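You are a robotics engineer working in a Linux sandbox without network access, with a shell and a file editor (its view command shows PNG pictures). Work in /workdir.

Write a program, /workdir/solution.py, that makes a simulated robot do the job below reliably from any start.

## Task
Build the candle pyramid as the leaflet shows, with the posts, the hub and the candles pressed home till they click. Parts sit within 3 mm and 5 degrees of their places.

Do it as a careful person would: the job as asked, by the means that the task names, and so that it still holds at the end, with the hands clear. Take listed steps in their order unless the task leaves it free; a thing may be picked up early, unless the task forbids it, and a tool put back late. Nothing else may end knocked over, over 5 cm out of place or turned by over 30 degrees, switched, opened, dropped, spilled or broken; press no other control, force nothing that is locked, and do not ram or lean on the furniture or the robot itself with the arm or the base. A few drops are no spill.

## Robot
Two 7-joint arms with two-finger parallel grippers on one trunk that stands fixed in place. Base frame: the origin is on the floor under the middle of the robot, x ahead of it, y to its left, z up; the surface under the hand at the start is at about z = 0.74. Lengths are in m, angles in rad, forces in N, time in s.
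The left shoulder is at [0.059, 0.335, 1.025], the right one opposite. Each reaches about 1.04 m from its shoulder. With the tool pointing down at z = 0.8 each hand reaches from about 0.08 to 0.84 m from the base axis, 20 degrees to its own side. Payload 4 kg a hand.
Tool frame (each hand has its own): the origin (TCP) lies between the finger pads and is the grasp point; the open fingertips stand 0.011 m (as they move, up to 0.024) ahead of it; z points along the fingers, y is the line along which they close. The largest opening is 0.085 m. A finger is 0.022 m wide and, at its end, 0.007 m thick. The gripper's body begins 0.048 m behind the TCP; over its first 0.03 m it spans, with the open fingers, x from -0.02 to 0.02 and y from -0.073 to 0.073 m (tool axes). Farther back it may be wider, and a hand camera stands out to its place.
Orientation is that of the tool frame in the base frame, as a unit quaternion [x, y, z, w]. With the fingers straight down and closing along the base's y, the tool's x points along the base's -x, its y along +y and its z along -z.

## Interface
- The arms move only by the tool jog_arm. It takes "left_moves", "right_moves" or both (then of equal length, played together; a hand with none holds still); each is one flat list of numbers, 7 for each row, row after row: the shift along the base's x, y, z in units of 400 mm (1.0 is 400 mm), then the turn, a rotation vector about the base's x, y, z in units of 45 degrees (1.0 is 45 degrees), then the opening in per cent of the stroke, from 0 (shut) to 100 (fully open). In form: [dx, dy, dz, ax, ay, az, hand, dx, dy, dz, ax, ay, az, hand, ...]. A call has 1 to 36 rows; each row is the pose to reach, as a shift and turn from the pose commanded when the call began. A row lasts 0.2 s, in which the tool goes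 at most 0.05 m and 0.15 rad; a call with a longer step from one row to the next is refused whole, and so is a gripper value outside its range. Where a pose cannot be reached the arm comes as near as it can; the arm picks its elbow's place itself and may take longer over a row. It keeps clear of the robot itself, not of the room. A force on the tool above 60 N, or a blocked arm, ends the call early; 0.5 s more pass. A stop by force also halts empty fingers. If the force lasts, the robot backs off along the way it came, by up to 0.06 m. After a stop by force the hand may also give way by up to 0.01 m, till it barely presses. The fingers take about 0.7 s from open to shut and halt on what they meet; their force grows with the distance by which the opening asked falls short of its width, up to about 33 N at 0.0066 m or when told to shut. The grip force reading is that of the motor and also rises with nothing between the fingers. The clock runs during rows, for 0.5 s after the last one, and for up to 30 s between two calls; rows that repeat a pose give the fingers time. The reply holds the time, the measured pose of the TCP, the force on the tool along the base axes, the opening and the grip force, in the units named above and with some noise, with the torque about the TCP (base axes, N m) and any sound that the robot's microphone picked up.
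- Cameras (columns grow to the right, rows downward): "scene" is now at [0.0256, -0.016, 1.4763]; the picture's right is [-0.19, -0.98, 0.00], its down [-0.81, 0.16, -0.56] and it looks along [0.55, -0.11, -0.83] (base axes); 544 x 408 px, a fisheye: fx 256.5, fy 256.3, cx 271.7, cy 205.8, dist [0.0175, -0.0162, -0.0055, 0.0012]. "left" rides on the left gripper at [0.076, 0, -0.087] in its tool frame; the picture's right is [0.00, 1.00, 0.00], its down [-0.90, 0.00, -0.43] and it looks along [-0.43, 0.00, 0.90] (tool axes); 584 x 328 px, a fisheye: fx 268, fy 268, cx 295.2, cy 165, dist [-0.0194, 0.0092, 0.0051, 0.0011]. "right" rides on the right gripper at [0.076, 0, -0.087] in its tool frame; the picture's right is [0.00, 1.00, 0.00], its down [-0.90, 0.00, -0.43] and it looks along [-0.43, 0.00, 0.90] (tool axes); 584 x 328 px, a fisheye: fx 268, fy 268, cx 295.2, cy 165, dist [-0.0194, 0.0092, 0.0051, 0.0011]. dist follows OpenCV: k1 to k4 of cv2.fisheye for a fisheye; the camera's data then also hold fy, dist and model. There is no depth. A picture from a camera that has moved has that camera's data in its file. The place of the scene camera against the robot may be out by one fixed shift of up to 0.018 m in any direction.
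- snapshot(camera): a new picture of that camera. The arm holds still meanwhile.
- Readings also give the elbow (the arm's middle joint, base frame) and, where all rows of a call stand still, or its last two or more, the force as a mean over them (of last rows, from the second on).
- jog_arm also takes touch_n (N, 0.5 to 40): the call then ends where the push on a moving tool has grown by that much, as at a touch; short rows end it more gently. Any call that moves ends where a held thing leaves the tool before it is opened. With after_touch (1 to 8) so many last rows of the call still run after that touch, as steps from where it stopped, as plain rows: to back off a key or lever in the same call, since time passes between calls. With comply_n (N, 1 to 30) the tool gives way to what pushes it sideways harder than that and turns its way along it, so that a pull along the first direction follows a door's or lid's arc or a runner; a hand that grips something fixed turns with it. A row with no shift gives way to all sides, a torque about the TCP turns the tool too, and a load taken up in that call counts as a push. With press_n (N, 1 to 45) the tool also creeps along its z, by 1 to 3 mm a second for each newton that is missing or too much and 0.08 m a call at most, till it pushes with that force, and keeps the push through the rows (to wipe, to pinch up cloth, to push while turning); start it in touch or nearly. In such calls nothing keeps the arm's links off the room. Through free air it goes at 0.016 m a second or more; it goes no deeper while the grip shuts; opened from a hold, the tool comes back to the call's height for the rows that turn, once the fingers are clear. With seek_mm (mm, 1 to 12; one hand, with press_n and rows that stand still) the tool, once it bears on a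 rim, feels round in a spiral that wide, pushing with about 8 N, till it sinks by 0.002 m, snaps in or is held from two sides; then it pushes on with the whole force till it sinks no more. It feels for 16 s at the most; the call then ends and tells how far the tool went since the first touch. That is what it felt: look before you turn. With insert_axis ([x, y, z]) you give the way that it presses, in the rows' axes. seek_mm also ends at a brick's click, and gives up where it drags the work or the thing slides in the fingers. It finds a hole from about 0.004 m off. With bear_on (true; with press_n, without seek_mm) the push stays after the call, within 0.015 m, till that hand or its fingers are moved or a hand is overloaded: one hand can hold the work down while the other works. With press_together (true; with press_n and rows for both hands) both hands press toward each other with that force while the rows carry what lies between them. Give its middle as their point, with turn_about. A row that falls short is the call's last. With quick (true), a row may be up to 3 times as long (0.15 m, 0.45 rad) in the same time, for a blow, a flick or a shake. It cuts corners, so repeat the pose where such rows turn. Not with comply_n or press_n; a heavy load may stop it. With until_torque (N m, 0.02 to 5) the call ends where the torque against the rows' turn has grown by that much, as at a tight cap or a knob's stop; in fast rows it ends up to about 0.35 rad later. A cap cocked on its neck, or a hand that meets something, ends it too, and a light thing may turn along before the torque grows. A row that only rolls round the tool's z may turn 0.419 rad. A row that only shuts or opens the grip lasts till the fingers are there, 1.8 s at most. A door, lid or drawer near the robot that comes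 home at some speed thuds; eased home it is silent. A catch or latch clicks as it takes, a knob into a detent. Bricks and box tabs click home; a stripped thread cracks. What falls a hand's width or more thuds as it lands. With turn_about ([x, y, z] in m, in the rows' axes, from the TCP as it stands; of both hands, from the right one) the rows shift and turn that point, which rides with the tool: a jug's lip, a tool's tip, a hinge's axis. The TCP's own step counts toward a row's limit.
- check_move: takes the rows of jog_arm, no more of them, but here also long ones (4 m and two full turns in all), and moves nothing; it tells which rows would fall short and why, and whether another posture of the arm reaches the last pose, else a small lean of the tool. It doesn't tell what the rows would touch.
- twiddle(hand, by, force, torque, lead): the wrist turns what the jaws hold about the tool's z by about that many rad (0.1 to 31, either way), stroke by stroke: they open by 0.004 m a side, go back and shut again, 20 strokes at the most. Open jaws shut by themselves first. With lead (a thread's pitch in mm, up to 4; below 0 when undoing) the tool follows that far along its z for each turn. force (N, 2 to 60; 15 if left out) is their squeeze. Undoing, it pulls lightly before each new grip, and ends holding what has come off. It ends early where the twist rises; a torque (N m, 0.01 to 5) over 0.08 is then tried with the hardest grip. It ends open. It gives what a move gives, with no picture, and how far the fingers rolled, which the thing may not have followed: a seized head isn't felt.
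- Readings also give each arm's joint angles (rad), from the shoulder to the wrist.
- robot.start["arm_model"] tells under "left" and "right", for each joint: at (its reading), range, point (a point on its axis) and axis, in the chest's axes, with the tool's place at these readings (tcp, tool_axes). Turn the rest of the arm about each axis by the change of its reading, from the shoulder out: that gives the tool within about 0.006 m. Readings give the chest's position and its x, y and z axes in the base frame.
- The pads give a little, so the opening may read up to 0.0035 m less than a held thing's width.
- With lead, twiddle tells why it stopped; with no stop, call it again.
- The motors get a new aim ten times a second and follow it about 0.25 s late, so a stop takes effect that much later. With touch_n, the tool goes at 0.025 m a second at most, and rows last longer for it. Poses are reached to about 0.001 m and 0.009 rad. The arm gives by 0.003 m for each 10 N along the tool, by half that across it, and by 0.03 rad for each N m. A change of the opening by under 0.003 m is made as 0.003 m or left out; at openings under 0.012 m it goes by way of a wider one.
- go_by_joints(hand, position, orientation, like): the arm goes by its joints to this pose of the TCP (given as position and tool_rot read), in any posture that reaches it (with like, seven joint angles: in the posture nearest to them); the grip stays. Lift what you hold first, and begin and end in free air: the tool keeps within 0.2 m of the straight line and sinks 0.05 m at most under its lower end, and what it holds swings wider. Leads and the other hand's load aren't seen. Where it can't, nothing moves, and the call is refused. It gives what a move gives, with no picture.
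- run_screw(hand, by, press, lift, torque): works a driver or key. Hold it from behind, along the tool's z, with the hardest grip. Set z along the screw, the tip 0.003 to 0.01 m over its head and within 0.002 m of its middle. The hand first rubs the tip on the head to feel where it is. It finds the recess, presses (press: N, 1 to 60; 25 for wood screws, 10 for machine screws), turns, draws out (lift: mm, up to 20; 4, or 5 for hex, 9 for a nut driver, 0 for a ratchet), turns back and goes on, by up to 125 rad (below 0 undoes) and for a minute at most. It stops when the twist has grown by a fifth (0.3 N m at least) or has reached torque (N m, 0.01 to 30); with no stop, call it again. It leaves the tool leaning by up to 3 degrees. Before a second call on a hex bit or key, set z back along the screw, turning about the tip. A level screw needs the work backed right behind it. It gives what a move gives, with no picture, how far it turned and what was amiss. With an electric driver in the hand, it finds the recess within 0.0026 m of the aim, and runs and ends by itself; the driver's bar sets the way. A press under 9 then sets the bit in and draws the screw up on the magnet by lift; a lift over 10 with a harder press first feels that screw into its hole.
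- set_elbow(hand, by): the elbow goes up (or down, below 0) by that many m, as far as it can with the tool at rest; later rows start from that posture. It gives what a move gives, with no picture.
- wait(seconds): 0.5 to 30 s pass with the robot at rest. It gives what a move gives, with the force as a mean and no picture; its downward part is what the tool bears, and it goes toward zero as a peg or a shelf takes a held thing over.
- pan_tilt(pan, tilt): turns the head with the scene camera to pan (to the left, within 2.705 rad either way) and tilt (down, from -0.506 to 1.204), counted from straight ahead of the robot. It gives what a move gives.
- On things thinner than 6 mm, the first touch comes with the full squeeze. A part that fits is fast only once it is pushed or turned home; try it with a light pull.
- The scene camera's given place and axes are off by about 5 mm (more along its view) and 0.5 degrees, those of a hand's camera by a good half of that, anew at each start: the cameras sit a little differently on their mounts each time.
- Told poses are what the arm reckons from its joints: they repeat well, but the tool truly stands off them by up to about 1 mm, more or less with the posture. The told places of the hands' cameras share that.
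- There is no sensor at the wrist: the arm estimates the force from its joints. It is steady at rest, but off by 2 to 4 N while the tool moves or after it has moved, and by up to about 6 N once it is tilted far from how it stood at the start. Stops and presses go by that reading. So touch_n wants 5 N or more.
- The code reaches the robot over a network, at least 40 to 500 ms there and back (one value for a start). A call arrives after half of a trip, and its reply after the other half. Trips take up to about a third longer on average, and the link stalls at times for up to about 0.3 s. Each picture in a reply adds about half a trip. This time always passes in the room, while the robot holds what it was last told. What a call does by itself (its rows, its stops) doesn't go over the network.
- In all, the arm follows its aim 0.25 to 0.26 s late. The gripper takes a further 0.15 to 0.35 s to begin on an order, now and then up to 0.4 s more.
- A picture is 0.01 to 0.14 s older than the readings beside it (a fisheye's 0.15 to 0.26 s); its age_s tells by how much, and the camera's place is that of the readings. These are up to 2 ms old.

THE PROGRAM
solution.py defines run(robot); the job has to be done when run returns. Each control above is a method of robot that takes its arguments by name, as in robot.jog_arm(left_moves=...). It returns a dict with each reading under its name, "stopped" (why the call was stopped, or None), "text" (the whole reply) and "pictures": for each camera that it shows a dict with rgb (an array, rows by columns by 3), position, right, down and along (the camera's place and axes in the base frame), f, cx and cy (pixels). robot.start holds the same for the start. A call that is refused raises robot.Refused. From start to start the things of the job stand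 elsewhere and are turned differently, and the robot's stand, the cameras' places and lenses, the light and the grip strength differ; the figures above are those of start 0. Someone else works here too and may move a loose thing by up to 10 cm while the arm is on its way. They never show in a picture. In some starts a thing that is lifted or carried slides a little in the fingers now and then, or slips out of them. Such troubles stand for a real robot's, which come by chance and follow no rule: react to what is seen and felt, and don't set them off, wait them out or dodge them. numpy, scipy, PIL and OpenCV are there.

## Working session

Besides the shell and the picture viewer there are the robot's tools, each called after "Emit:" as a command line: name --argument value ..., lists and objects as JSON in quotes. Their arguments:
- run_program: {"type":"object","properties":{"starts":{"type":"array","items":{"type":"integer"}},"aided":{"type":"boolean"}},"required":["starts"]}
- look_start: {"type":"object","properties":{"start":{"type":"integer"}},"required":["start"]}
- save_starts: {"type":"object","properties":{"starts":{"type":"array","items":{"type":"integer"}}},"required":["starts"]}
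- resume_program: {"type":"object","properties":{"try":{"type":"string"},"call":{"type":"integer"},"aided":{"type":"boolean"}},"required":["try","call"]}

Start 0 reads:
time: 0.0
left_position: [0.4844, 0.2466, 1.0445]
left_tool_rot: [-0.001, 1.0, 0.0, -0.001]
left_ft_force: [0.0, 0.0, 0.0]
left_moment: [0.0, 0.0, 0.0]
left_opening: 0.0851
left_finger_force: 0.0
left_joint angles: [-0.239, 0.372, -0.625, 1.48, 0.218, 1.363, 2.742]
left_elbow: [0.203, 0.372, 1.4181]
right_position: [0.5104, -0.1861, 1.0366]
right_tool_rot: [-0.001, 1.0, 0.0, 0.0]
right_ft_force: [0.0, 0.0, 0.0]
right_moment: [0.0, 0.0, 0.0]
right_opening: 0.0851
right_finger_force: 0.2
right_joint angles: [-0.206, 0.543, -0.878, 1.356, 0.414, 1.431, 2.485]
right_elbow: [0.268, -0.3809, 1.3871]
chest position: [0.0001, -0.0003, 1.0247]
chest axes: [[1.0, 0.0004, 0.0], [-0.0004, 1.0, 0.0], [0.0, 0.0, 1.0]]
head pan, tilt: [-0.194, 0.977]
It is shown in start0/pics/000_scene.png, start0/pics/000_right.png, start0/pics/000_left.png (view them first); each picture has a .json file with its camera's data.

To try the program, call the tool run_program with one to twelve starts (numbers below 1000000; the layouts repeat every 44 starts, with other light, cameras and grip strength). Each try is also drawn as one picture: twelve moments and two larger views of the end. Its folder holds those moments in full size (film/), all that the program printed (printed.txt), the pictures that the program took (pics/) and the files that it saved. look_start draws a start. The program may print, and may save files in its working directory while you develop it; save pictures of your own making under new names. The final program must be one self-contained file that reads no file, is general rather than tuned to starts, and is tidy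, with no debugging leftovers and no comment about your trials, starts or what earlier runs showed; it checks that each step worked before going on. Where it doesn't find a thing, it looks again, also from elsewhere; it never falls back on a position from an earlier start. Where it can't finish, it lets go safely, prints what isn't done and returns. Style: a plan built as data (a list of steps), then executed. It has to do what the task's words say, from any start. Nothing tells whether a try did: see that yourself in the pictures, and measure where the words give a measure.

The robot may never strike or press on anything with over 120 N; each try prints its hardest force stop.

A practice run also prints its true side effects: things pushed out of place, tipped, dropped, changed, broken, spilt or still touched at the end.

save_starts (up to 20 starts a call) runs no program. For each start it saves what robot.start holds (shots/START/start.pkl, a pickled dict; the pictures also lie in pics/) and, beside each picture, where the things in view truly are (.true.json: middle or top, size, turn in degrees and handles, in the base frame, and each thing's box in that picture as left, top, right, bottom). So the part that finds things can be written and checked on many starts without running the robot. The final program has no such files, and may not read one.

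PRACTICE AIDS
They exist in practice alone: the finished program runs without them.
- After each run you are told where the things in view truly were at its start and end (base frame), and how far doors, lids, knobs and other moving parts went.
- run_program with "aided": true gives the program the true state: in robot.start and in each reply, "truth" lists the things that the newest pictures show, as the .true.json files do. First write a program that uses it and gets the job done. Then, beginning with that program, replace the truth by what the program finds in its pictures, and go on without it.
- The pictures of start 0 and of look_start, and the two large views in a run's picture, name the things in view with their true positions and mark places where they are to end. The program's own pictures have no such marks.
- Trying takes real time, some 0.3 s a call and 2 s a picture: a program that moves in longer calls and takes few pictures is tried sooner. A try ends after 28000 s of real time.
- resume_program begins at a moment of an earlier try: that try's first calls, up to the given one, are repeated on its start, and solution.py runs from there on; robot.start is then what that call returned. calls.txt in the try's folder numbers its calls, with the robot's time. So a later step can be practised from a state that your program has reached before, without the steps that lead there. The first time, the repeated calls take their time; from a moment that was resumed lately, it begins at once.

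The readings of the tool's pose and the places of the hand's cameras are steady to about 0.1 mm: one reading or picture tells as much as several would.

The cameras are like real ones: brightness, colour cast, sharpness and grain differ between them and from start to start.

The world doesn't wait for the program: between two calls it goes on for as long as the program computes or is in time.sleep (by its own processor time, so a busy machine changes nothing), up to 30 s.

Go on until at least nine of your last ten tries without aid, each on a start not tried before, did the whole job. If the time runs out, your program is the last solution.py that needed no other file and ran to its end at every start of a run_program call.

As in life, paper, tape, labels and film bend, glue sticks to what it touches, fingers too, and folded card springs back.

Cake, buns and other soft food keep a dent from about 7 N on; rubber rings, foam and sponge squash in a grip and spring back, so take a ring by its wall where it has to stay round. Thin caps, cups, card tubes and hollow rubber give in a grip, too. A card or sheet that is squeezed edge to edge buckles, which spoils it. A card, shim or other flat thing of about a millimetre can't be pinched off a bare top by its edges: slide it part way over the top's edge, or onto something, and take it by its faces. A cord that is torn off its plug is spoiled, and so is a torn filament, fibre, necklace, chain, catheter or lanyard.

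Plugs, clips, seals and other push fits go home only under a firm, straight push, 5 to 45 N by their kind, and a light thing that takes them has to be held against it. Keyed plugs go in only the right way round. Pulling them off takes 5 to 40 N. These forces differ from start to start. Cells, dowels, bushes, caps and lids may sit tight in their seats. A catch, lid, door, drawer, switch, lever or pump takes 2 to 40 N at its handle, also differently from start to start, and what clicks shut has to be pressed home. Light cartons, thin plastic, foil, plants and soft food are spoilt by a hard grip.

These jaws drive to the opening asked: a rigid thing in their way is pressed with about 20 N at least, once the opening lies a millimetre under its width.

```bash
cd /workdir; ls -laR . | head -50; cat start0/pics/*.json; nproc; free -g; python3 -c "import cv2, scipy, numpy; print(cv2.__version__, scipy.__version__, numpy.__version__)"
```

```text
.:
total 16
drwxr-xr-x  4 agent agent 4096 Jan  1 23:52 .
drwxr-xr-x 22 root  root  4096 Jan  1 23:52 ..
drwxr-xr-x  2 agent agent 4096 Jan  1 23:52 pics
drwxr-xr-x  3 agent agent 4096 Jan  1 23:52 start0

./pics:
total 8
drwxr-xr-x 2 agent agent 4096 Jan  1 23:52 .
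drwxr-xr-x 4 agent agent 4096 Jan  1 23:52 ..

./start0:
total 12
drwxr-xr-x 3 agent agent 4096 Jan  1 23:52 .
drwxr-xr-x 4 agent agent 4096 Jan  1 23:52 ..
drwxr-xr-x 2 agent agent 4096 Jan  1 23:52 pics

./start0/pics:
total 1036
drwxr-xr-x 2 agent agent   4096 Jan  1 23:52 .
drwxr-xr-x 3 agent agent   4096 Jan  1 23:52 ..
-rw-r--r-- 1 agent agent    266 Jan  1  1970 000_left.json
-rw-r--r-- 1 agent agent 289411 Jan  1  1970 000_left.png
-rw-r--r-- 1 agent agent    269 Jan  1  1970 000_right.json
-rw-r--r-- 1 agent agent 325672 Jan  1  1970 000_right.png
-rw-r--r-- 1 agent agent    276 Jan  1  1970 000_scene.json
-rw-r--r-- 1 agent agent 421533 Jan  1  1970 000_scene.png
{"position": [0.4089, 0.2459, 1.1301], "right": [-0.0028, 1.0, 0.001], "down": [0.9028, 0.0021, 0.43], "along": [0.43, 0.0021, -0.9028], "f": 268.0, "cx": 295.2, "cy": 165.0, "fy": 268.0, "dist": [-0.0194, 0.0092, 0.0051, 0.0011], "model": "fisheye", "age_s": 0.157}{"position": [0.4358, -0.186, 1.1237], "right": [-0.0021, 1.0, 0.0006], "down": [0.9024, 0.0017, 0.431], "along": [0.431, 0.0014, -0.9024], "f": 268.0, "cx": 295.2, "cy": 165.0, "fy": 268.0, "dist": [-0.0194, 0.0092, 0.0051, 0.0011], "model": "fisheye", "age_s": 0.187}{"position": [0.0256, -0.016, 1.4763], "right": [-0.1923, -0.9813, 0.0], "down": [-0.8136, 0.1594, -0.5592], "along": [0.5487, -0.1075, -0.8291], "f": 256.5, "cx": 271.7, "cy": 205.8, "fy": 256.3, "dist": [0.0175, -0.0162, -0.0055, 0.0012], "model": "fisheye", "age_s": 0.211}2
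               total        used        free      shared  buff/cache   available
Mem:               3           0           3           0           0           3
Swap:              0           0           0
4.12.0 1.16.1 2.3.5
```

View /workdir/start0/pics/000_scene.png

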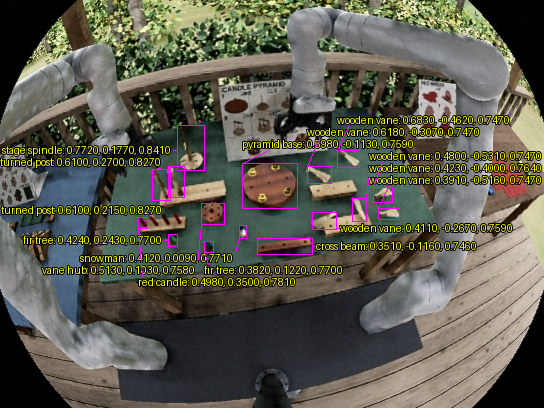

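View /workdir/start0/pics/000_right.png

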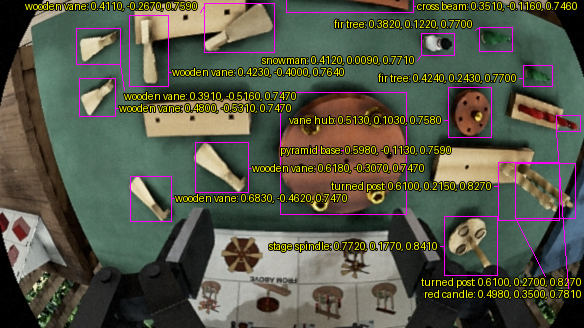

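View /workdir/start0/pics/000_left.png

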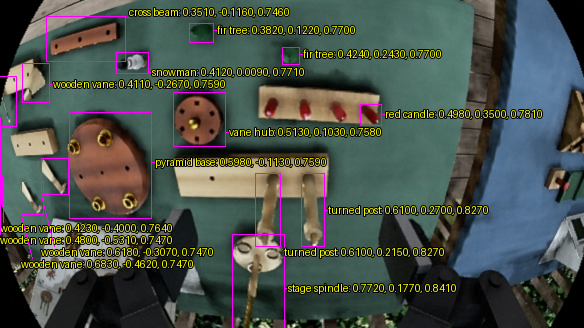

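Emit:
save_starts --starts '[0,1,2,3,4,5,6,7,8,9,10,11,12,13,14,15,16,17,18,19]'

```text
shots/0: start.pkl, pics/000_scene.true.json, pics/000_right.true.json, pics/000_left.true.json
shots/1: start.pkl, pics/000_scene.true.json, pics/000_right.true.json, pics/000_left.true.json
shots/2: start.pkl, pics/000_scene.true.json, pics/000_right.true.json, pics/000_left.true.json
shots/3: start.pkl, pics/000_scene.true.json, pics/000_right.true.json, pics/000_left.true.json
shots/4: start.pkl, pics/000_scene.true.json, pics/000_right.true.json, pics/000_left.true.json
shots/5: start.pkl, pics/000_scene.true.json, pics/000_right.true.json, pics/000_left.true.json
shots/6: start.pkl, pics/000_scene.true.json, pics/000_right.true.json, pics/000_left.true.json
shots/7: start.pkl, pics/000_scene.true.json, pics/000_right.true.json, pics/000_left.true.json
shots/8: start.pkl, pics/000_scene.true.json, pics/000_right.true.json, pics/000_left.true.json
shots/9: start.pkl, pics/000_scene.true.json, pics/000_right.true.json, pics/000_left.true.json
shots/10: start.pkl, pics/000_scene.true.json, pics/000_right.true.json, pics/000_left.true.json
shots/11: start.pkl, pics/000_scene.true.json, pics/000_right.true.json, pics/000_left.true.json
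shots/12: start.pkl, pics/000_scene.true.json, pics/000_right.true.json, pics/000_left.true.json
shots/13: start.pkl, pics/000_scene.true.json, pics/000_right.true.json, pics/000_left.true.json
shots/14: start.pkl, pics/000_scene.true.json, pics/000_right.true.json, pics/000_left.true.json
shots/15: start.pkl, pics/000_scene.true.json, pics/000_right.true.json, pics/000_left.true.json
shots/16: start.pkl, pics/000_scene.true.json, pics/000_right.true.json, pics/000_left.true.json
shots/17: start.pkl, pics/000_scene.true.json, pics/000_right.true.json, pics/000_left.true.json
shots/18: start.pkl, pics/000_scene.true.json, pics/000_right.true.json, pics/000_left.true.json
shots/19: start.pkl, pics/000_scene.true.json, pics/000_right.true.json, pics/000_left.true.json
```

Emit:
look_start --start 1

```text
time: 0.0
left_position: [0.4911, 0.4107, 0.9856]
left_tool_rot: [0.0, 1.0, 0.0, 0.0]
left_ft_force: [0.0, 0.0, 0.0]
left_moment: [0.0, 0.0, 0.0]
left_opening: 0.0852
left_finger_force: 0.1
left_joint angles: [0.291, 0.408, 0.689, 1.628, -0.274, 1.204, -2.684]
left_elbow: [0.2262, 0.288, 1.4089]
right_position: [0.5293, -0.1252, 1.0094]
right_tool_rot: [0.0, 1.0, 0.0, 0.001]
right_ft_force: [0.0, 0.0, 0.0]
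right_moment: [0.0, 0.0, 0.0]
right_opening: 0.0852
right_finger_force: 0.2
right_joint angles: [0.105, 0.571, -0.541, 1.279, 0.29, 1.367, 2.508]
right_elbow: [0.284, -0.313, 1.381]
chest position: [0.0, 0.0, 1.0248]
chest axes: [[1.0, 0.0, 0.0], [0.0, 1.0, 0.0], [0.0, 0.0, 1.0]]
head pan, tilt: [0.138, 0.904]
pictures: runs/002_start1/pics/000_scene.png, runs/002_start1/pics/000_right.png, runs/002_start1/pics/000_left.png
```

```bash
cd /workdir; ls -R shots/0; cat shots/0/pics/000_scene.true.json; echo; python3 -c "
import pickle
s=pickle.load(open('shots/0/start.pkl','rb'))
for k,v in s.items():
    if k=='pictures':
        for c,p in v.items(): print(c,{a:(b if a!='rgb' else b.shape) for a,b in p.items()})
    else: print(k,repr(v))
"
```

```text
shots/0:
pics
start.pkl

shots/0/pics:
000_left.json
000_left.png
000_left.true.json
000_right.json
000_right.png
000_right.true.json
000_scene.json
000_scene.png
000_scene.true.json
{"time_s": 0.0, "things": [{"name": "pyramid base", "centre": [0.598, -0.113, 0.759], "size": [0.2, 0.2, 0.038], "yaw": -82.0, "tilt": 0, "foot_top_z": [0.74, 0.778], "box": [242, 163, 297, 208]}, {"name": "stage spindle", "centre": [0.772, 0.177, 0.841], "size": [0.094, 0.094, 0.203], "yaw": -163.0, "tilt": 0, "foot_top_z": [0.74, 0.943], "box": [177, 125, 204, 170]}, {"name": "snowman", "centre": [0.412, 0.009, 0.771], "size": [0.023, 0.023, 0.063], "yaw": -18.0, "tilt": 0, "foot_top_z": [0.74, 0.803], "box": [239, 225, 246, 238]}, {"name": "fir tree", "centre": [0.424, 0.243, 0.77], "size": [0.024, 0.024, 0.06], "yaw": 26.0, "tilt": 0, "foot_top_z": [0.74, 0.8], "box": [168, 234, 177, 246]}, {"name": "fir tree", "centre": [0.382, 0.122, 0.77], "size": [0.024, 0.024, 0.06], "yaw": -101.0, "tilt": 0, "foot_top_z": [0.74, 0.8], "box": [204,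 241, 213, 252]}, {"name": "cross beam", "centre": [0.351, -0.116, 0.746], "size": [0.17, 0.026, 0.012], "yaw": 88.0, "tilt": 0, "foot_top_z": [0.74, 0.752], "box": [257, 238, 312, 254]}, {"name": "wooden vane", "centre": [0.411, -0.267, 0.759], "size": [0.094, 0.036, 0.03], "yaw": 114.0, "tilt": 18, "foot_top_z": [0.735, 0.784], "box": [312, 212, 336, 229]}, {"name": "wooden vane", "centre": [0.391, -0.516, 0.747], "size": [0.094, 0.036, 0.03], "yaw": -86.0, "tilt": 32, "foot_top_z": [0.716, 0.777], "box": [378, 208, 399, 219]}, {"name": "wooden vane", "centre": [0.423, -0.4, 0.764], "size": [0.094, 0.036, 0.03], "yaw": 0.0, "tilt": 2, "foot_top_z": [0.747, 0.78], "box": [352, 198, 366, 221]}, {"name": "wooden vane", "centre": [0.48, -0.531, 0.747], "size": [0.094, 0.036, 0.03], "yaw": -70.0, "tilt": 32, "foot_top_z": [0.716, 0.777], "box": [373, 187, 392, 202]}, {"name": "wooden vane", "centre": [0.618, -0.307, 0.747], "size": [0.094, 0.036, 0.03], "yaw": -131.0, "tilt": 32, "foot_top_z": [0.716, 0.777], "box": [307, 166, 331, 183]}, {"name": "wooden vane", "centre": [0.683, -0.462, 0.747], "size": [0.094, 0.036, 0.03], "yaw": -140.0, "tilt": 32, "foot_top_z": [0.716, 0.777], "box": [337, 150, 359, 167]}, {"name": "turned post", "centre": [0.61, 0.27, 0.827], "size": [0.02, 0.02, 0.165], "yaw": -90.0, "tilt": 0, "foot_top_z": [0.745, 0.91], "box": [152, 169, 170, 200]}, {"name": "turned post", "centre": [0.61, 0.215, 0.827], "size": [0.02, 0.02, 0.165], "yaw": -90.0, "tilt": 0, "foot_top_z": [0.745, 0.91], "box": [168, 166, 184, 197]}, {"name": "vane hub", "centre": [0.513, 0.103, 0.758], "size": [0.076, 0.076, 0.036], "yaw": 173.0, "tilt": 0, "foot_top_z": [0.74, 0.776], "box": [201, 203, 224, 224]}, {"name": "red candle", "centre": [0.498, 0.35, 0.781], "size": [0.014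, 0.014, 0.074], "yaw": -94.0, "tilt": 0, "foot_top_z": [0.744, 0.818], "box": [138, 217, 147, 228]}]}
stopped None
text 'time: 0.0\nleft_position: [0.4844, 0.2466, 1.0445]\nleft_tool_rot: [-0.001, 1.0, 0.0, -0.001]\nleft_ft_force: [0.0, 0.0, 0.0]\nleft_moment: [0.0, 0.0, 0.0]\nleft_opening: 0.0851\nleft_finger_force: 0.0\nleft_joint angles: [-0.239, 0.372, -0.625, 1.48, 0.218, 1.363, 2.742]\nleft_elbow: [0.203, 0.372, 1.4181]\nright_position: [0.5104, -0.1861, 1.0366]\nright_tool_rot: [-0.001, 1.0, 0.0, 0.0]\nright_ft_force: [0.0, 0.0, 0.0]\nright_moment: [0.0, 0.0, 0.0]\nright_opening: 0.0851\nright_finger_force: 0.2\nright_joint angles: [-0.206, 0.543, -0.878, 1.356, 0.414, 1.431, 2.485]\nright_elbow: [0.268, -0.3809, 1.3871]\nchest position: [0.0001, -0.0003, 1.0247]\nchest axes: [[1.0, 0.0004, 0.0], [-0.0004, 1.0, 0.0], [0.0, 0.0, 1.0]]\nhead pan, tilt: [-0.194, 0.977]'
time 0.0
left_position [0.4844, 0.2466, 1.0445]
left_tool_rot [-0.001, 1.0, 0.0, -0.001]
left_ft_force [0.0, 0.0, 0.0]
left_moment [0.0, 0.0, 0.0]
left_opening 0.0851
left_finger_force 0.0
left_joint angles [-0.239, 0.372, -0.625, 1.48, 0.218, 1.363, 2.742]
left_elbow [0.203, 0.372, 1.4181]
right_position [0.5104, -0.1861, 1.0366]
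right_tool_rot [-0.001, 1.0, 0.0, 0.0]
right_ft_force [0.0, 0.0, 0.0]
right_moment [0.0, 0.0, 0.0]
right_opening 0.0851
right_finger_force 0.2
right_joint angles [-0.206, 0.543, -0.878, 1.356, 0.414, 1.431, 2.485]
right_elbow [0.268, -0.3809, 1.3871]
chest position [0.0001, -0.0003, 1.0247]
chest axes [[1.0, 0.0004, 0.0], [-0.0004, 1.0, 0.0], [0.0, 0.0, 1.0]]
head pan, tilt [-0.194, 0.977]
scene {'position': array([ 0.0256, -0.016 ,  1.4763]), 'right': array([-0.1923, -0.9813,  0.    ]), 'down': array([-0.8136,  0.1594, -0.5592]), 'along': array([ 0.5487, -0.1075, -0.8291]), 'f': 256.5, 'cx': 271.7, 'cy': 205.8, 'fy': 256.3, 'dist': array([ 0.0175, -0.0162, -0.0055,  0.0012]), 'model': 'fisheye', 'age_s': 0.211, 'rgb': (408, 544, 3)}
right {'position': array([ 0.4358, -0.186 ,  1.1237]), 'right': array([-2.1e-03,  1.0e+00,  6.0e-04]), 'down': array([0.9024, 0.0017, 0.431 ]), 'along': array([ 0.431 ,  0.0014, -0.9024]), 'f': 268.0, 'cx': 295.2, 'cy': 165.0, 'fy': 268.0, 'dist': array([-0.0194,  0.0092,  0.0051,  0.0011]), 'model': 'fisheye', 'age_s': 0.187, 'rgb': (328, 584, 3)}
left {'position': array([0.4089, 0.2459, 1.1301]), 'right': array([-0.0028,  1.    ,  0.001 ]), 'down': array([0.9028, 0.0021, 0.43  ]), 'along': array([ 0.43  ,  0.0021, -0.9028]), 'f': 268.0, 'cx': 295.2, 'cy': 165.0, 'fy': 268.0, 'dist': array([-0.0194,  0.0092,  0.0051,  0.0011]), 'model': 'fisheye', 'age_s': 0.157, 'rgb': (328, 584, 3)}
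arm_model {'left': {'at': [-0.23928, 0.37176, -0.62465, 1.47934, 0.21904, 1.36223, 2.74191], 'range': [[-3.05433, 3.05433], [-2.19911, 2.19911], [-3.05433, 3.05433], [0.03491, 2.53073], [-3.05433, 3.05433], [-2.04204, 2.04204], [-3.05433, 3.05433]], 'point': [[0.06, 0.33, -0.1284], [0.0587, 0.3352, 0.0], [0.1315, 0.3595, 0.196], [0.2035, 0.3718, 0.3934], [0.3893, 0.2868, 0.3513], [0.4847, 0.2465, 0.3293], [0.4845, 0.2464, 0.1618]], 'axis': [[0.0, 0.0, -1.0], [-0.237, 0.9715, 0.0], [0.3529, 0.0861, 0.9317], [0.337, 0.9172, -0.2124], [0.9015, -0.3795, -0.2083], [0.388, 0.9217, 0.0001], [-0.0011, 0.0006, -1.0]], 'slides': [False, False, False, False, False, False, False], 'tcp': [0.4843, 0.2465, 0.0198], 'tool_axes': [[-1.0, -0.0012, 0.0011], [-0.0012, 1.0, 0.0006], [-0.0011, 0.0006, -1.0]]}, 'right': {'at': [-0.2056, 0.5435, -0.87755, 1.35542, 0.41329, 1.43065, 2.48622], 'range': [[-3.05433, 3.05433], [-2.19911, 2.19911], [-3.05433, 3.05433], [0.03491, 2.53073], [-3.05433, 3.05433], [-2.04204, 2.04204], [-3.05433, 3.05433]], 'point': [[0.06, -0.33, -0.1284], [0.0589, -0.3353, 0.0], [0.1641, -0.3637, 0.1801], [0.2674, -0.3811, 0.3626], [0.4276, -0.2503, 0.336], [0.5106, -0.1862, 0.3212], [0.5105, -0.1861, 0.1537]], 'axis': [[0.0, 0.0, 1.0], [0.2041, 0.979, 0.0], [-0.5063, 0.1056, -0.8559], [-0.5141, 0.7599, 0.3978], [-0.7846, -0.604, 0.1399], [-0.61, 0.7924, 0.0002], [0.0003, -0.0001, 1.0]], 'slides': [False, False, False, False, False, False, False], 'tcp': [0.5104, -0.1861, 0.0117], 'tool_axes': [[-1.0, -0.0006, 0.0003], [-0.0006, 1.0, 0.0001], [-0.0003, 0.0001, -1.0]]}}
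```

View /workdir/runs/002_start1/pics/000_scene.png

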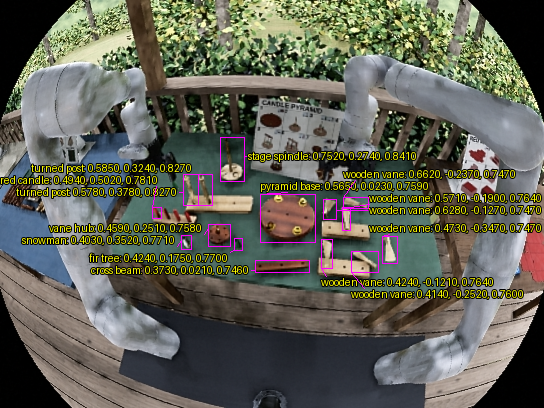

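```bash
cd /workdir; mkdir -p v; python3 -c "
import cv2
a=cv2.imread('shots/0/pics/000_right.png'); b=cv2.imread('shots/0/pics/000_left.png')
import numpy as np
cv2.imwrite('v/a.png',cv2.resize(np.vstack([a,b]),None,fx=2.2,fy=2.2,interpolation=cv2.INTER_CUBIC))
"
python3 - <<'E'
import json
for s in range(20):
    T={}
    for c in ['scene','right','left']:
        for t in json.load(open(f'/workdir/shots/{s}/pics/000_{c}.true.json'))['things']:
            T[(t['name'],tuple(t['centre']))]=t
    print('--',s)
    if s<6:
      for k,t in sorted(T.items()):
        print('  ',t['name'],t['centre'],t['size'],t['yaw'],t['tilt'],[ (k,t[k]) for k in t if k not in('name','centre','size','yaw','tilt','box','foot_top_z')])
    else:
      from collections import Counter
      print(dict(Counter(k[0] for k in T)))
E
```

```text
-- 0
   cross beam [0.351, -0.116, 0.746] [0.17, 0.026, 0.012] 88.0 0 []
   fir tree [0.382, 0.122, 0.77] [0.024, 0.024, 0.06] -101.0 0 []
   fir tree [0.424, 0.243, 0.77] [0.024, 0.024, 0.06] 26.0 0 []
   pyramid base [0.598, -0.113, 0.759] [0.2, 0.2, 0.038] -82.0 0 []
   red candle [0.498, 0.35, 0.781] [0.014, 0.014, 0.074] -94.0 0 []
   snowman [0.412, 0.009, 0.771] [0.023, 0.023, 0.063] -18.0 0 []
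   stage spindle [0.772, 0.177, 0.841] [0.094, 0.094, 0.203] -163.0 0 []
   turned post [0.61, 0.215, 0.827] [0.02, 0.02, 0.165] -90.0 0 []
   turned post [0.61, 0.27, 0.827] [0.02, 0.02, 0.165] -90.0 0 []
   vane hub [0.513, 0.103, 0.758] [0.076, 0.076, 0.036] 173.0 0 []
   wooden vane [0.391, -0.516, 0.747] [0.094, 0.036, 0.03] -86.0 32 []
   wooden vane [0.411, -0.267, 0.759] [0.094, 0.036, 0.03] 114.0 18 []
   wooden vane [0.423, -0.4, 0.764] [0.094, 0.036, 0.03] 0.0 2 []
   wooden vane [0.48, -0.531, 0.747] [0.094, 0.036, 0.03] -70.0 32 []
   wooden vane [0.618, -0.307, 0.747] [0.094, 0.036, 0.03] -131.0 32 []
   wooden vane [0.683, -0.462, 0.747] [0.094, 0.036, 0.03] -140.0 32 []
-- 1
   cross beam [0.373, 0.021, 0.746] [0.17, 0.026, 0.012] -78.0 0 []
   fir tree [0.424, 0.175, 0.77] [0.024, 0.024, 0.06] -20.0 0 []
   fir tree [0.65, 0.493, 0.77] [0.024, 0.024, 0.06] -100.0 0 []
   pyramid base [0.565, 0.023, 0.759] [0.2, 0.2, 0.038] 85.0 0 []
   red candle [0.494, 0.502, 0.781] [0.014, 0.014, 0.074] -91.0 0 []
   snowman [0.403, 0.352, 0.771] [0.023, 0.023, 0.063] -52.0 0 []
   stage spindle [0.752, 0.274, 0.841] [0.094, 0.094, 0.203] 83.0 0 []
   turned post [0.578, 0.378, 0.827] [0.02, 0.02, 0.165] -83.0 0 []
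   turned post [0.585, 0.324, 0.827] [0.02, 0.02, 0.165] -83.0 0 []
   vane hub [0.459, 0.251, 0.758] [0.076, 0.076, 0.036] -97.0 0 []
   wooden vane [0.414, -0.252, 0.76] [0.094, 0.036, 0.03] 43.0 18 []
   wooden vane [0.424, -0.121, 0.764] [0.094, 0.036, 0.03] 0.0 2 []
   wooden vane [0.473, -0.347, 0.747] [0.094, 0.036, 0.03] -172.0 32 []
   wooden vane [0.571, -0.19, 0.764] [0.094, 0.036, 0.03] 0.0 2 []
   wooden vane [0.628, -0.127, 0.747] [0.094, 0.036, 0.03] -17.0 32 []
   wooden vane [0.662, -0.237, 0.747] [0.094, 0.036, 0.03] 67.0 32 []
-- 2
   cross beam [0.427, -0.046, 0.746] [0.17, 0.026, 0.012] -101.0 0 []
   fir tree [0.416, 0.401, 0.77] [0.024, 0.024, 0.06] -72.0 0 []
   fir tree [0.776, 0.388, 0.77] [0.024, 0.024, 0.06] -89.0 0 []
   pyramid base [0.61, -0.04, 0.759] [0.2, 0.2, 0.038] -90.0 0 []
   red candle [0.539, 0.373, 0.781] [0.014, 0.014, 0.074] -91.0 0 []
   snowman [0.748, 0.134, 0.771] [0.023, 0.023, 0.063] 12.0 0 []
   stage spindle [0.632, 0.157, 0.845] [0.094, 0.094, 0.203] -98.0 0 []
   turned post [0.645, 0.256, 0.827] [0.02, 0.02, 0.165] -98.0 0 []
   turned post [0.653, 0.31, 0.827] [0.02, 0.02, 0.165] -98.0 0 []
   vane hub [0.473, 0.128, 0.758] [0.076, 0.076, 0.036] 78.0 0 []
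   wooden vane [0.45, -0.471, 0.747] [0.094, 0.036, 0.03] -91.0 32 []
   wooden vane [0.473, -0.35, 0.764] [0.094, 0.036, 0.03] 0.0 2 []
   wooden vane [0.504, -0.244, 0.747] [0.094, 0.036, 0.03] 87.0 32 []
   wooden vane [0.65, -0.432, 0.747] [0.094, 0.036, 0.03] -11.0 32 []
   wooden vane [0.683, -0.18, 0.747] [0.094, 0.036, 0.03] 161.0 32 []
   wooden vane [0.706, -0.289, 0.747] [0.094, 0.036, 0.03] -29.0 32 []
-- 3
   cross beam [0.369, -0.036, 0.746] [0.17, 0.026, 0.012] -90.0 0 []
   fir tree [0.379, 0.277, 0.77] [0.024, 0.024, 0.06] 77.0 0 []
   fir tree [0.536, 0.391, 0.77] [0.024, 0.024, 0.06] 60.0 0 []
   pyramid base [0.597, -0.1, 0.759] [0.2, 0.2, 0.038] -96.0 0 []
   red candle [0.49, 0.301, 0.781] [0.014, 0.014, 0.074] -90.0 0 []
   snowman [0.542, 0.214, 0.771] [0.023, 0.023, 0.063] -2.0 0 []
   stage spindle [0.621, 0.127, 0.845] [0.094, 0.094, 0.203] -105.0 0 []
   turned post [0.647, 0.224, 0.827] [0.02, 0.02, 0.165] -105.0 0 []
   turned post [0.661, 0.277, 0.827] [0.02, 0.02, 0.165] -105.0 0 []
   vane hub [0.449, 0.078, 0.758] [0.076, 0.076, 0.036] 29.0 0 []
   wooden vane [0.398, -0.492, 0.747] [0.094, 0.036, 0.03] -97.0 32 []
   wooden vane [0.409, -0.387, 0.764] [0.094, 0.036, 0.03] -17.0 2 []
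   wooden vane [0.414, -0.221, 0.752] [0.094, 0.036, 0.03] 169.0 8 []
   wooden vane [0.533, -0.5, 0.747] [0.094, 0.036, 0.03] -174.0 32 []
   wooden vane [0.626, -0.272, 0.747] [0.094, 0.036, 0.03] 162.0 32 []
   wooden vane [0.676, -0.405, 0.747] [0.094, 0.036, 0.03] 177.0 32 []
-- 4
   cross beam [0.369, 0.016, 0.746] [0.17, 0.026, 0.012] -81.0 0 []
   fir tree [0.34, 0.151, 0.77] [0.024, 0.024, 0.06] -45.0 0 []
   fir tree [0.565, 0.472, 0.77] [0.024, 0.024, 0.06] -80.0 0 []
   pyramid base [0.533, 0.008, 0.759] [0.2, 0.2, 0.038] -97.0 0 []
   red candle [0.46, 0.425, 0.781] [0.014, 0.014, 0.074] -88.0 0 []
   snowman [0.404, 0.334, 0.771] [0.023, 0.023, 0.063] -74.0 0 []
   stage spindle [0.765, 0.242, 0.841] [0.094, 0.094, 0.203] 36.0 0 []
   turned post [0.601, 0.341, 0.827] [0.02, 0.02, 0.165] -91.0 0 []
   turned post [0.602, 0.396, 0.827] [0.02, 0.02, 0.165] -91.0 0 []
   vane hub [0.466, 0.184, 0.758] [0.076, 0.076, 0.036] -99.0 0 []
   wooden vane [0.395, -0.285, 0.764] [0.094, 0.036, 0.03] -3.0 2 []
   wooden vane [0.398, -0.225, 0.764] [0.094, 0.036, 0.03] -3.0 2 []
   wooden vane [0.401, -0.165, 0.764] [0.094, 0.036, 0.03] -3.0 2 []
   wooden vane [0.514, -0.388, 0.747] [0.094, 0.036, 0.03] -144.0 32 []
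   wooden vane [0.541, -0.171, 0.753] [0.094, 0.036, 0.03] 89.0 11 []
   wooden vane [0.658, -0.233, 0.747] [0.094, 0.036, 0.03] -128.0 32 []
-- 5
   cross beam [0.435, -0.096, 0.746] [0.17, 0.026, 0.012] -114.0 0 []
   fir tree [0.448, 0.036, 0.77] [0.024, 0.024, 0.06] -138.0 0 []
   fir tree [0.448, 0.191, 0.77] [0.024, 0.024, 0.06] 64.0 0 []
   pyramid base [0.628, -0.135, 0.759] [0.2, 0.2, 0.038] -96.0 0 []
   red candle [0.536, 0.285, 0.781] [0.014, 0.014, 0.074] -84.0 0 []
   snowman [0.448, -0.241, 0.771] [0.023, 0.023, 0.063] -110.0 0 []
   stage spindle [0.765, 0.163, 0.841] [0.094, 0.094, 0.203] 18.0 0 []
   turned post [0.654, 0.164, 0.827] [0.02, 0.02, 0.165] -92.0 0 []
   turned post [0.656, 0.219, 0.827] [0.02, 0.02, 0.165] -92.0 0 []
   vane hub [0.527, 0.053, 0.758] [0.076, 0.076, 0.036] -83.0 0 []
   wooden vane [0.483, -0.538, 0.747] [0.094, 0.036, 0.03] -13.0 32 []
   wooden vane [0.489, -0.375, 0.764] [0.094, 0.036, 0.03] 0.0 2 []
   wooden vane [0.613, -0.558, 0.747] [0.094, 0.036, 0.03] -21.0 32 []
   wooden vane [0.618, -0.308, 0.751] [0.094, 0.036, 0.03] -40.0 77 []
   wooden vane [0.709, -0.458, 0.747] [0.094, 0.036, 0.03] -121.0 32 []
   wooden vane [0.739, -0.316, 0.747] [0.094, 0.036, 0.03] -113.0 32 []
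-- 6
{'pyramid base': 1, 'stage spindle': 1, 'snowman': 1, 'fir tree': 2, 'cross beam': 1, 'wooden vane': 6, 'turned post': 2, 'vane hub': 1, 'red candle': 1}
-- 7
{'pyramid base': 1, 'stage spindle': 1, 'snowman': 1, 'fir tree': 2, 'cross beam': 1, 'wooden vane': 6, 'turned post': 2, 'vane hub': 1, 'red candle': 1}
-- 8
{'pyramid base': 1, 'stage spindle': 1, 'snowman': 1, 'fir tree': 2, 'cross beam': 1, 'wooden vane': 6, 'turned post': 2, 'vane hub': 1, 'red candle': 1}
-- 9
{'pyramid base': 1, 'stage spindle': 1, 'snowman': 1, 'fir tree': 2, 'cross beam': 1, 'wooden vane': 6, 'turned post': 2, 'vane hub': 1, 'red candle': 1}
-- 10
{'pyramid base': 1, 'stage spindle': 1, 'snowman': 1, 'fir tree': 2, 'cross beam': 1, 'wooden vane': 6, 'turned post': 2, 'vane hub': 1, 'red candle': 1}
-- 11
{'pyramid base': 1, 'stage spindle': 1, 'snowman': 1, 'fir tree': 2, 'cross beam': 1, 'wooden vane': 6, 'turned post': 2, 'vane hub': 1, 'red candle': 1}
-- 12
{'pyramid base': 1, 'stage spindle': 1, 'snowman': 1, 'fir tree': 2, 'cross beam': 1, 'wooden vane': 6, 'turned post': 2, 'vane hub': 1, 'red candle': 1}
-- 13
{'pyramid base': 1, 'stage spindle': 1, 'snowman': 1, 'fir tree': 2, 'cross beam': 1, 'wooden vane': 6, 'turned post': 2, 'vane hub': 1, 'red candle': 1}
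-- 14
{'pyramid base': 1, 'stage spindle': 1, 'snowman': 1, 'fir tree': 2, 'cross beam': 1, 'wooden vane': 6, 'turned post': 2, 'vane hub': 1, 'red candle': 1}
-- 15
{'pyramid base': 1, 'stage spindle': 1, 'snowman': 1, 'fir tree': 2, 'cross beam': 1, 'wooden vane': 6, 'turned post': 2, 'vane hub': 1, 'red candle': 1}
-- 16
{'pyramid base': 1, 'stage spindle': 1, 'snowman': 1, 'fir tree': 2, 'cross beam': 1, 'wooden vane': 6, 'turned post': 2, 'vane hub': 1, 'red candle': 1}
-- 17
{'pyramid base': 1, 'stage spindle': 1, 'snowman': 1, 'fir tree': 2, 'cross beam': 1, 'wooden vane': 6, 'turned post': 2, 'vane hub': 1, 'red candle': 1}
-- 18
{'pyramid base': 1, 'stage spindle': 1, 'snowman': 1, 'fir tree': 2, 'cross beam': 1, 'wooden vane': 6, 'turned post': 2, 'vane hub': 1, 'red candle': 1}
-- 19
{'pyramid base': 1, 'stage spindle': 1, 'snowman': 1, 'fir tree': 2, 'cross beam': 1, 'wooden vane': 6, 'turned post': 2, 'vane hub': 1, 'red candle': 1}
```

View /workdir/v/a.png

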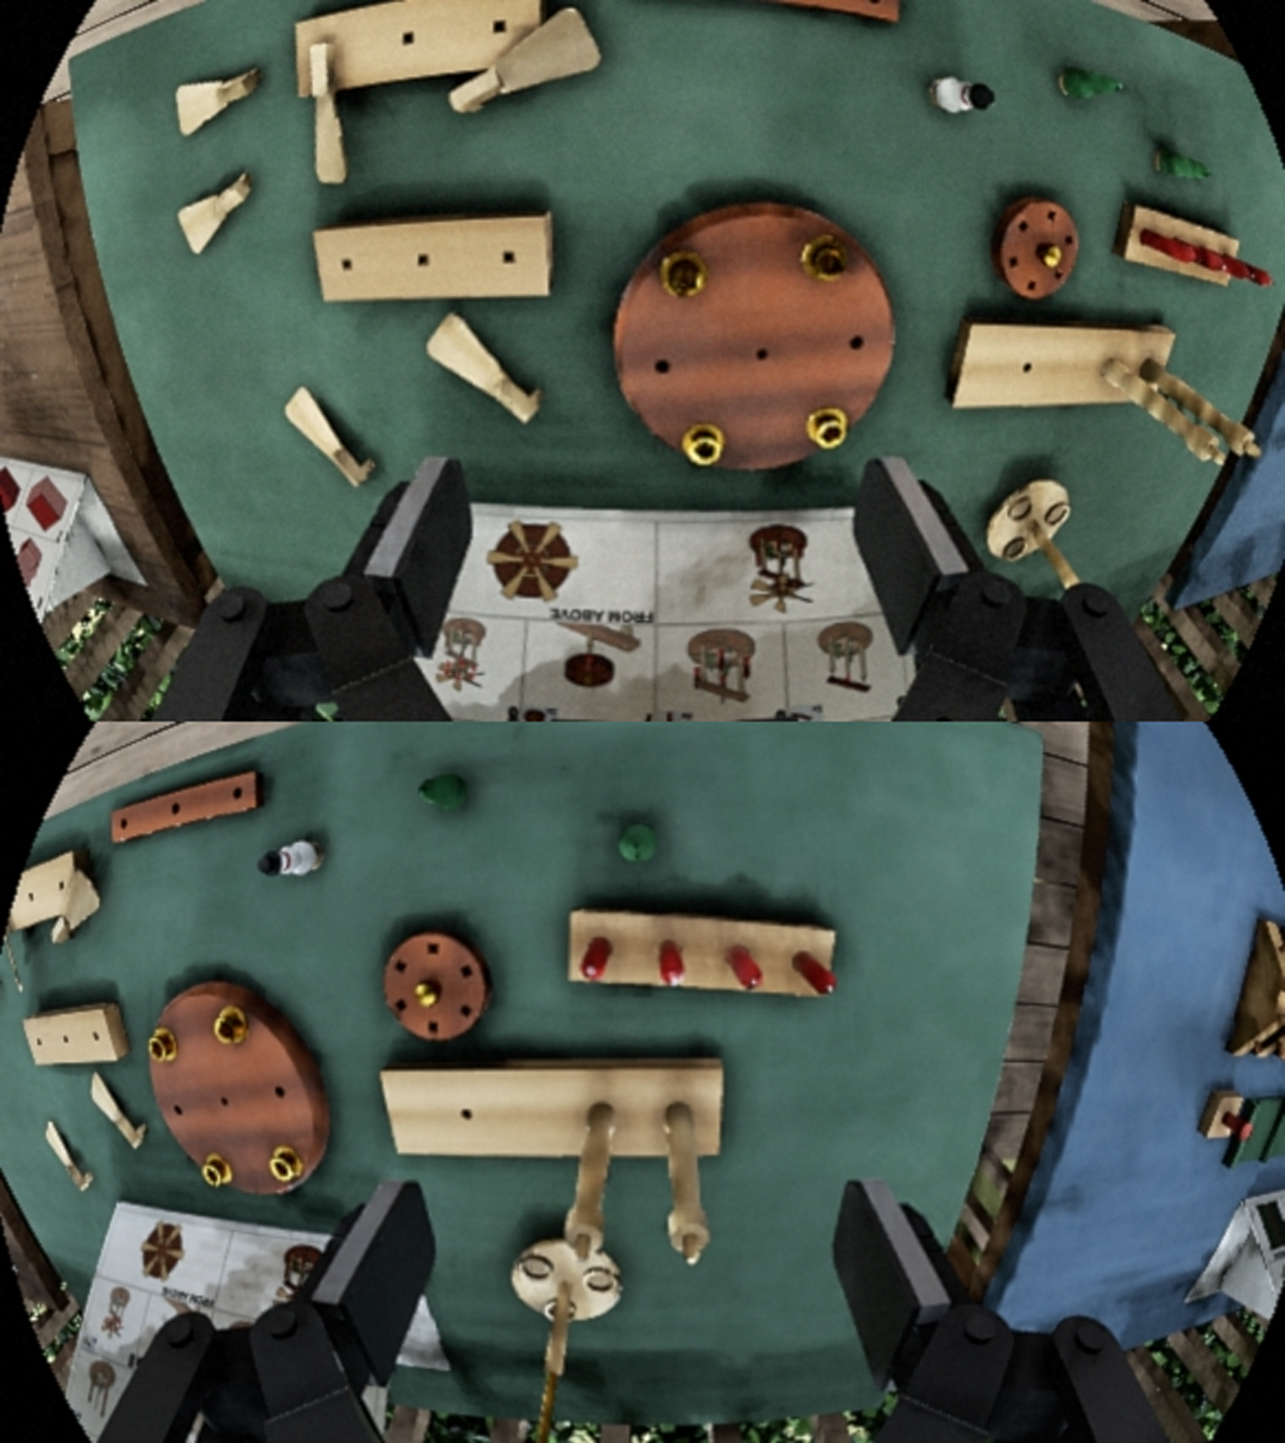

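```bash
cd /workdir; cat > solution.py <<'E'
import numpy as np, cv2, pickle
from scipy.spatial.transform import Rotation as Rot
class Arm:
    def __init__(s, robot, name):
        s.r=robot; s.n=name
        s.p=np.array(robot.start[name+'_position']); s.R=Rot.from_quat(robot.start[name+'_tool_rot']); s.g=100
    def go(s,p,R=None,**k):
        R=s.R if R is None else R
        p=np.array(p,float)
        d=p-s.p; w=(R*s.R.inv()).as_rotvec()
        n=int(max(1,np.ceil(np.linalg.norm(d)/0.04),np.ceil(np.linalg.norm(w)/0.13)))
        rows=[]
        for i in range(1,n+1): rows+=list(d*i/n/0.4)+list(w*i/n/(np.pi/4))+[s.g]
        o=s.r.jog_arm(**{s.n+'_moves':[float(x) for x in rows]},**k)
        s.p=p; s.R=R
        print(o['text']); print(list(o['pictures']))
        return o
DOWN=Rot.from_quat([0,1,0,0])
def run(robot):
    R=Arm(robot,'right'); L=Arm(robot,'left')
    def snap(c):
        o=robot.snapshot(camera=c); print('snap',o['time'],list(o['pictures']))
    for p,t in [((0.66,-0.12,0.98),35),((0.72,-0.06,0.97),35),((0.72,-0.18,0.97),35),((0.72,-0.18,0.89),35),((0.72,-0.06,0.89),35)]:
        R.go(p,Rot.from_euler('y',-t,degrees=True)*DOWN); snap('right')
    R.go((0.6,-0.113,0.86),DOWN); snap('right')
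    R.go((0.62,-0.307,0.80),DOWN); snap('right')
    R.go((0.43,-0.40,0.82),DOWN); snap('right')
    R.go((0.43,-0.27,0.82),DOWN); snap('right')
    R.go((0.36,-0.116,0.82),DOWN); snap('right')
    L.go((0.5,0.103,1.0),DOWN); 
    L.go((0.5,0.103,0.81),DOWN); snap('left')
    L.go((0.42,0.009,0.83),DOWN); snap('left')
    L.go((0.39,0.122,0.83),DOWN); snap('left')
    L.go((0.48,0.29,0.85),DOWN); snap('left')
    L.go((0.55,0.24,0.95),DOWN); snap('left')
    L.go((0.70,0.18,0.99),DOWN); snap('left')
E
```

```text
(no output)
```

Emit:
run_program --starts '[0]' --aided true

```text
start 0: the program crashed; ended at 2 s after 2 calls; force stops 0; side effects: none; picture: runs/003_start0/film.png
truly, at the start (base frame, m): pyramid base middle [0.598, -0.113, 0.759], turned -82.0 degrees; stage spindle middle [0.772, 0.177, 0.841], turned -163.0 degrees; snowman middle [0.412, 0.009, 0.771], turned -18.0 degrees; fir tree middle [0.424, 0.243, 0.77], turned 26.0 degrees; fir tree middle [0.382, 0.122, 0.77], turned -101.0 degrees; cross beam middle [0.351, -0.116, 0.746], turned 88.0 degrees; wooden vane middle [0.411, -0.267, 0.759], turned 114.0 degrees; wooden vane middle [0.391, -0.516, 0.747], turned -86.0 degrees; wooden vane middle [0.423, -0.4, 0.764], turned 0.0 degrees; wooden vane middle [0.48, -0.531, 0.747], turned -70.0 degrees; wooden vane middle [0.618, -0.307, 0.747], turned -131.0 degrees; wooden vane middle [0.683, -0.462, 0.747], turned -140.0 degrees; turned post middle [0.61, 0.27, 0.827], turned -90.0 degrees; turned post middle [0.61, 0.215, 0.827], turned -90.0 degrees; vane hub middle [0.513, 0.103, 0.758], turned 173.0 degrees; red candle middle [0.498, 0.35, 0.781], turned -94.0 degrees
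truly, at the end (base frame, m): pyramid base middle [0.598, -0.113, 0.759], turned -82.0 degrees; stage spindle middle [0.772, 0.177, 0.841], turned -163.0 degrees; snowman middle [0.412, 0.009, 0.771], turned -18.0 degrees; fir tree middle [0.424, 0.243, 0.77], turned 26.0 degrees; fir tree middle [0.382, 0.122, 0.77], turned -101.0 degrees; cross beam middle [0.351, -0.116, 0.746], turned 88.0 degrees; wooden vane middle [0.411, -0.267, 0.759], turned 114.0 degrees; wooden vane middle [0.391, -0.516, 0.747], turned -86.0 degrees; wooden vane middle [0.423, -0.4, 0.764], turned 0.0 degrees; wooden vane middle [0.48, -0.531, 0.747], turned -70.0 degrees; wooden vane middle [0.618, -0.307, 0.747], turned -131.0 degrees; wooden vane middle [0.683, -0.462, 0.747], turned -140.0 degrees; turned post middle [0.61, 0.27, 0.827], turned -90.0 degrees; turned post middle [0.61, 0.215, 0.827], turned -90.0 degrees; vane hub middle [0.513, 0.103, 0.758], turned 173.0 degrees; red candle middle [0.498, 0.35, 0.781], turned -94.0 degrees
time: 1.6
left_position: [0.4844, 0.2466, 1.0445]
left_tool_rot: [-0.001, 1.0, 0.0, -0.001]
left_ft_force: [0.2, 0.8, 0.6]
left_moment: [-0.26, 0.19, -0.02]
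left_opening: 0.0851
left_finger_force: 0.0
left_joint angles: [-0.239, 0.372, -0.625, 1.48, 0.218, 1.363, 2.742]
left_elbow: [0.203, 0.372, 1.4181]
right_position: [0.6601, -0.1197, 0.98]
right_tool_rot: [0.0, 0.955, 0.001, 0.297]
right_ft_force: [-0.7, -0.1, 0.9]
right_moment: [0.01, -0.12, -0.02]
right_opening: 0.0851
right_finger_force: 0.1
right_joint angles: [0.084, 0.578, -0.59, 1.585, 0.979, 0.726, 1.977]
right_elbow: [0.2869, -0.3179, 1.3789]
right joints allow a turn about the tool's z of: [6.283, -1.222]
chest position: [0.0001, -0.0003, 1.0247]
chest axes: [[1.0, 0.0, 0.0], [0.0, 1.0, 0.0], [0.0, 0.0, 1.0]]
head pan, tilt: [-0.194, 0.977]
[]
Traceback (most recent call last):
  File "solution.py", line 24, in run
    R.go(p,Rot.from_euler('y',-t,degrees=True)*DOWN); snap('right')
                                                      ~~~~^^^^^^^^^
  File "solution.py", line 22, in snap
    o=robot.snapshot(camera=c); print('snap',o['time'],list(o['pictures']))
                                             ~^^^^^^^^
KeyError: 'time'
```

```bash
cd /workdir; sed -i "s/print('snap',o\['time'\],list(o\['pictures'\]))/print('snap',o['text'],list(o))/; s/print(o\['text'\]); print(list(o\['pictures'\]))/print(o['time'],o[s.n+'_position'],o['stopped'],list(o))/" solution.py
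```

```text
(no output)
```

Emit:
run_program --starts '[0]' --aided true

```text
start 0: the program ran to its end; ended at 30 s after 33 calls; force stops 0; side effects: none; picture: runs/004_start0/film.png
truly, at the start (base frame, m): pyramid base middle [0.598, -0.113, 0.759], turned -82.0 degrees; stage spindle middle [0.772, 0.177, 0.841], turned -163.0 degrees; snowman middle [0.412, 0.009, 0.771], turned -18.0 degrees; fir tree middle [0.424, 0.243, 0.77], turned 26.0 degrees; fir tree middle [0.382, 0.122, 0.77], turned -101.0 degrees; cross beam middle [0.351, -0.116, 0.746], turned 88.0 degrees; wooden vane middle [0.411, -0.267, 0.759], turned 114.0 degrees; wooden vane middle [0.391, -0.516, 0.747], turned -86.0 degrees; wooden vane middle [0.423, -0.4, 0.764], turned 0.0 degrees; wooden vane middle [0.48, -0.531, 0.747], turned -70.0 degrees; wooden vane middle [0.618, -0.307, 0.747], turned -131.0 degrees; wooden vane middle [0.683, -0.462, 0.747], turned -140.0 degrees; turned post middle [0.61, 0.27, 0.827], turned -90.0 degrees; turned post middle [0.61, 0.215, 0.827], turned -90.0 degrees; vane hub middle [0.513, 0.103, 0.758], turned 173.0 degrees; red candle middle [0.498, 0.35, 0.781], turned -94.0 degrees
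truly, at the end (base frame, m): pyramid base middle [0.598, -0.113, 0.759], turned -82.0 degrees; stage spindle middle [0.772, 0.177, 0.841], turned -163.0 degrees; snowman middle [0.412, 0.009, 0.771], turned -18.0 degrees; fir tree middle [0.424, 0.243, 0.77], turned 26.0 degrees; fir tree middle [0.382, 0.122, 0.77], turned -101.0 degrees; cross beam middle [0.351, -0.116, 0.746], turned 88.0 degrees; wooden vane middle [0.411, -0.267, 0.759], turned 114.0 degrees; wooden vane middle [0.391, -0.516, 0.747], turned -86.0 degrees; wooden vane middle [0.423, -0.4, 0.764], turned 0.0 degrees; wooden vane middle [0.48, -0.531, 0.747], turned -70.0 degrees; wooden vane middle [0.618, -0.307, 0.747], turned -131.0 degrees; wooden vane middle [0.683, -0.462, 0.747], turned -140.0 degrees; turned post middle [0.61, 0.27, 0.827], turned -90.0 degrees; turned post middle [0.61, 0.215, 0.827], turned -90.0 degrees; vane hub middle [0.513, 0.103, 0.758], turned 173.0 degrees; red candle middle [0.498, 0.35, 0.781], turned -94.0 degrees
'left_finger_force', 'left_joint angles', 'left_elbow', 'right_position', 'right_tool_rot', 'right_ft_force', 'right_moment', 'right_opening', 'right_finger_force', 'right_joint angles', 'right_elbow', "left joints allow a turn about the tool's z of", 'chest position', 'chest axes', 'head pan, tilt', 'truth', 'pictures']
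snap taken ['stopped', 'text', 'taken', 'truth', 'pictures']
22.7 [0.3902, 0.1226, 0.8306] None ['stopped', 'text', 'time', 'left_position', 'left_tool_rot', 'left_ft_force', 'left_moment', 'left_opening', 'left_finger_force', 'left_joint angles', 'left_elbow', 'right_position', 'right_tool_rot', 'right_ft_force', 'right_moment', 'right_opening', 'right_finger_force', 'right_joint angles', 'right_elbow', "left joints allow a turn about the tool's z of", 'chest position', 'chest axes', 'head pan, tilt', 'truth', 'pictures']
snap taken ['stopped', 'text', 'taken', 'truth', 'pictures']
25.2 [0.4797, 0.2893, 0.8502] None ['stopped', 'text', 'time', 'left_position', 'left_tool_rot', 'left_ft_force', 'left_moment', 'left_opening', 'left_finger_force', 'left_joint angles', 'left_elbow', 'right_position', 'right_tool_rot', 'right_ft_force', 'right_moment', 'right_opening', 'right_finger_force', 'right_joint angles', 'right_elbow', "left joints allow a turn about the tool's z of", 'chest position', 'chest axes', 'head pan, tilt', 'truth', 'pictures']
snap taken ['stopped', 'text', 'taken', 'truth', 'pictures']
27.5 [0.5501, 0.2407, 0.9498] None ['stopped', 'text', 'time', 'left_position', 'left_tool_rot', 'left_ft_force', 'left_moment', 'left_opening', 'left_finger_force', 'left_joint angles', 'left_elbow', 'right_position', 'right_tool_rot', 'right_ft_force', 'right_moment', 'right_opening', 'right_finger_force', 'right_joint angles', 'right_elbow', "left joints allow a turn about the tool's z of", 'chest position', 'chest axes', 'head pan, tilt', 'truth', 'pictures']
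snap taken ['stopped', 'text', 'taken', 'truth', 'pictures']
30.0 [0.6998, 0.1805, 0.9908] None ['stopped', 'text', 'time', 'left_position', 'left_tool_rot', 'left_ft_force', 'left_moment', 'left_opening', 'left_finger_force', 'left_joint angles', 'left_elbow', 'right_position', 'right_tool_rot', 'right_ft_force', 'right_moment', 'right_opening', 'right_finger_force', 'right_joint angles', 'right_elbow', "left joints allow a turn about the tool's z of", 'chest position', 'chest axes', 'head pan, tilt', 'truth', 'pictures']
snap taken ['stopped', 'text', 'taken', 'truth', 'pictures']
```

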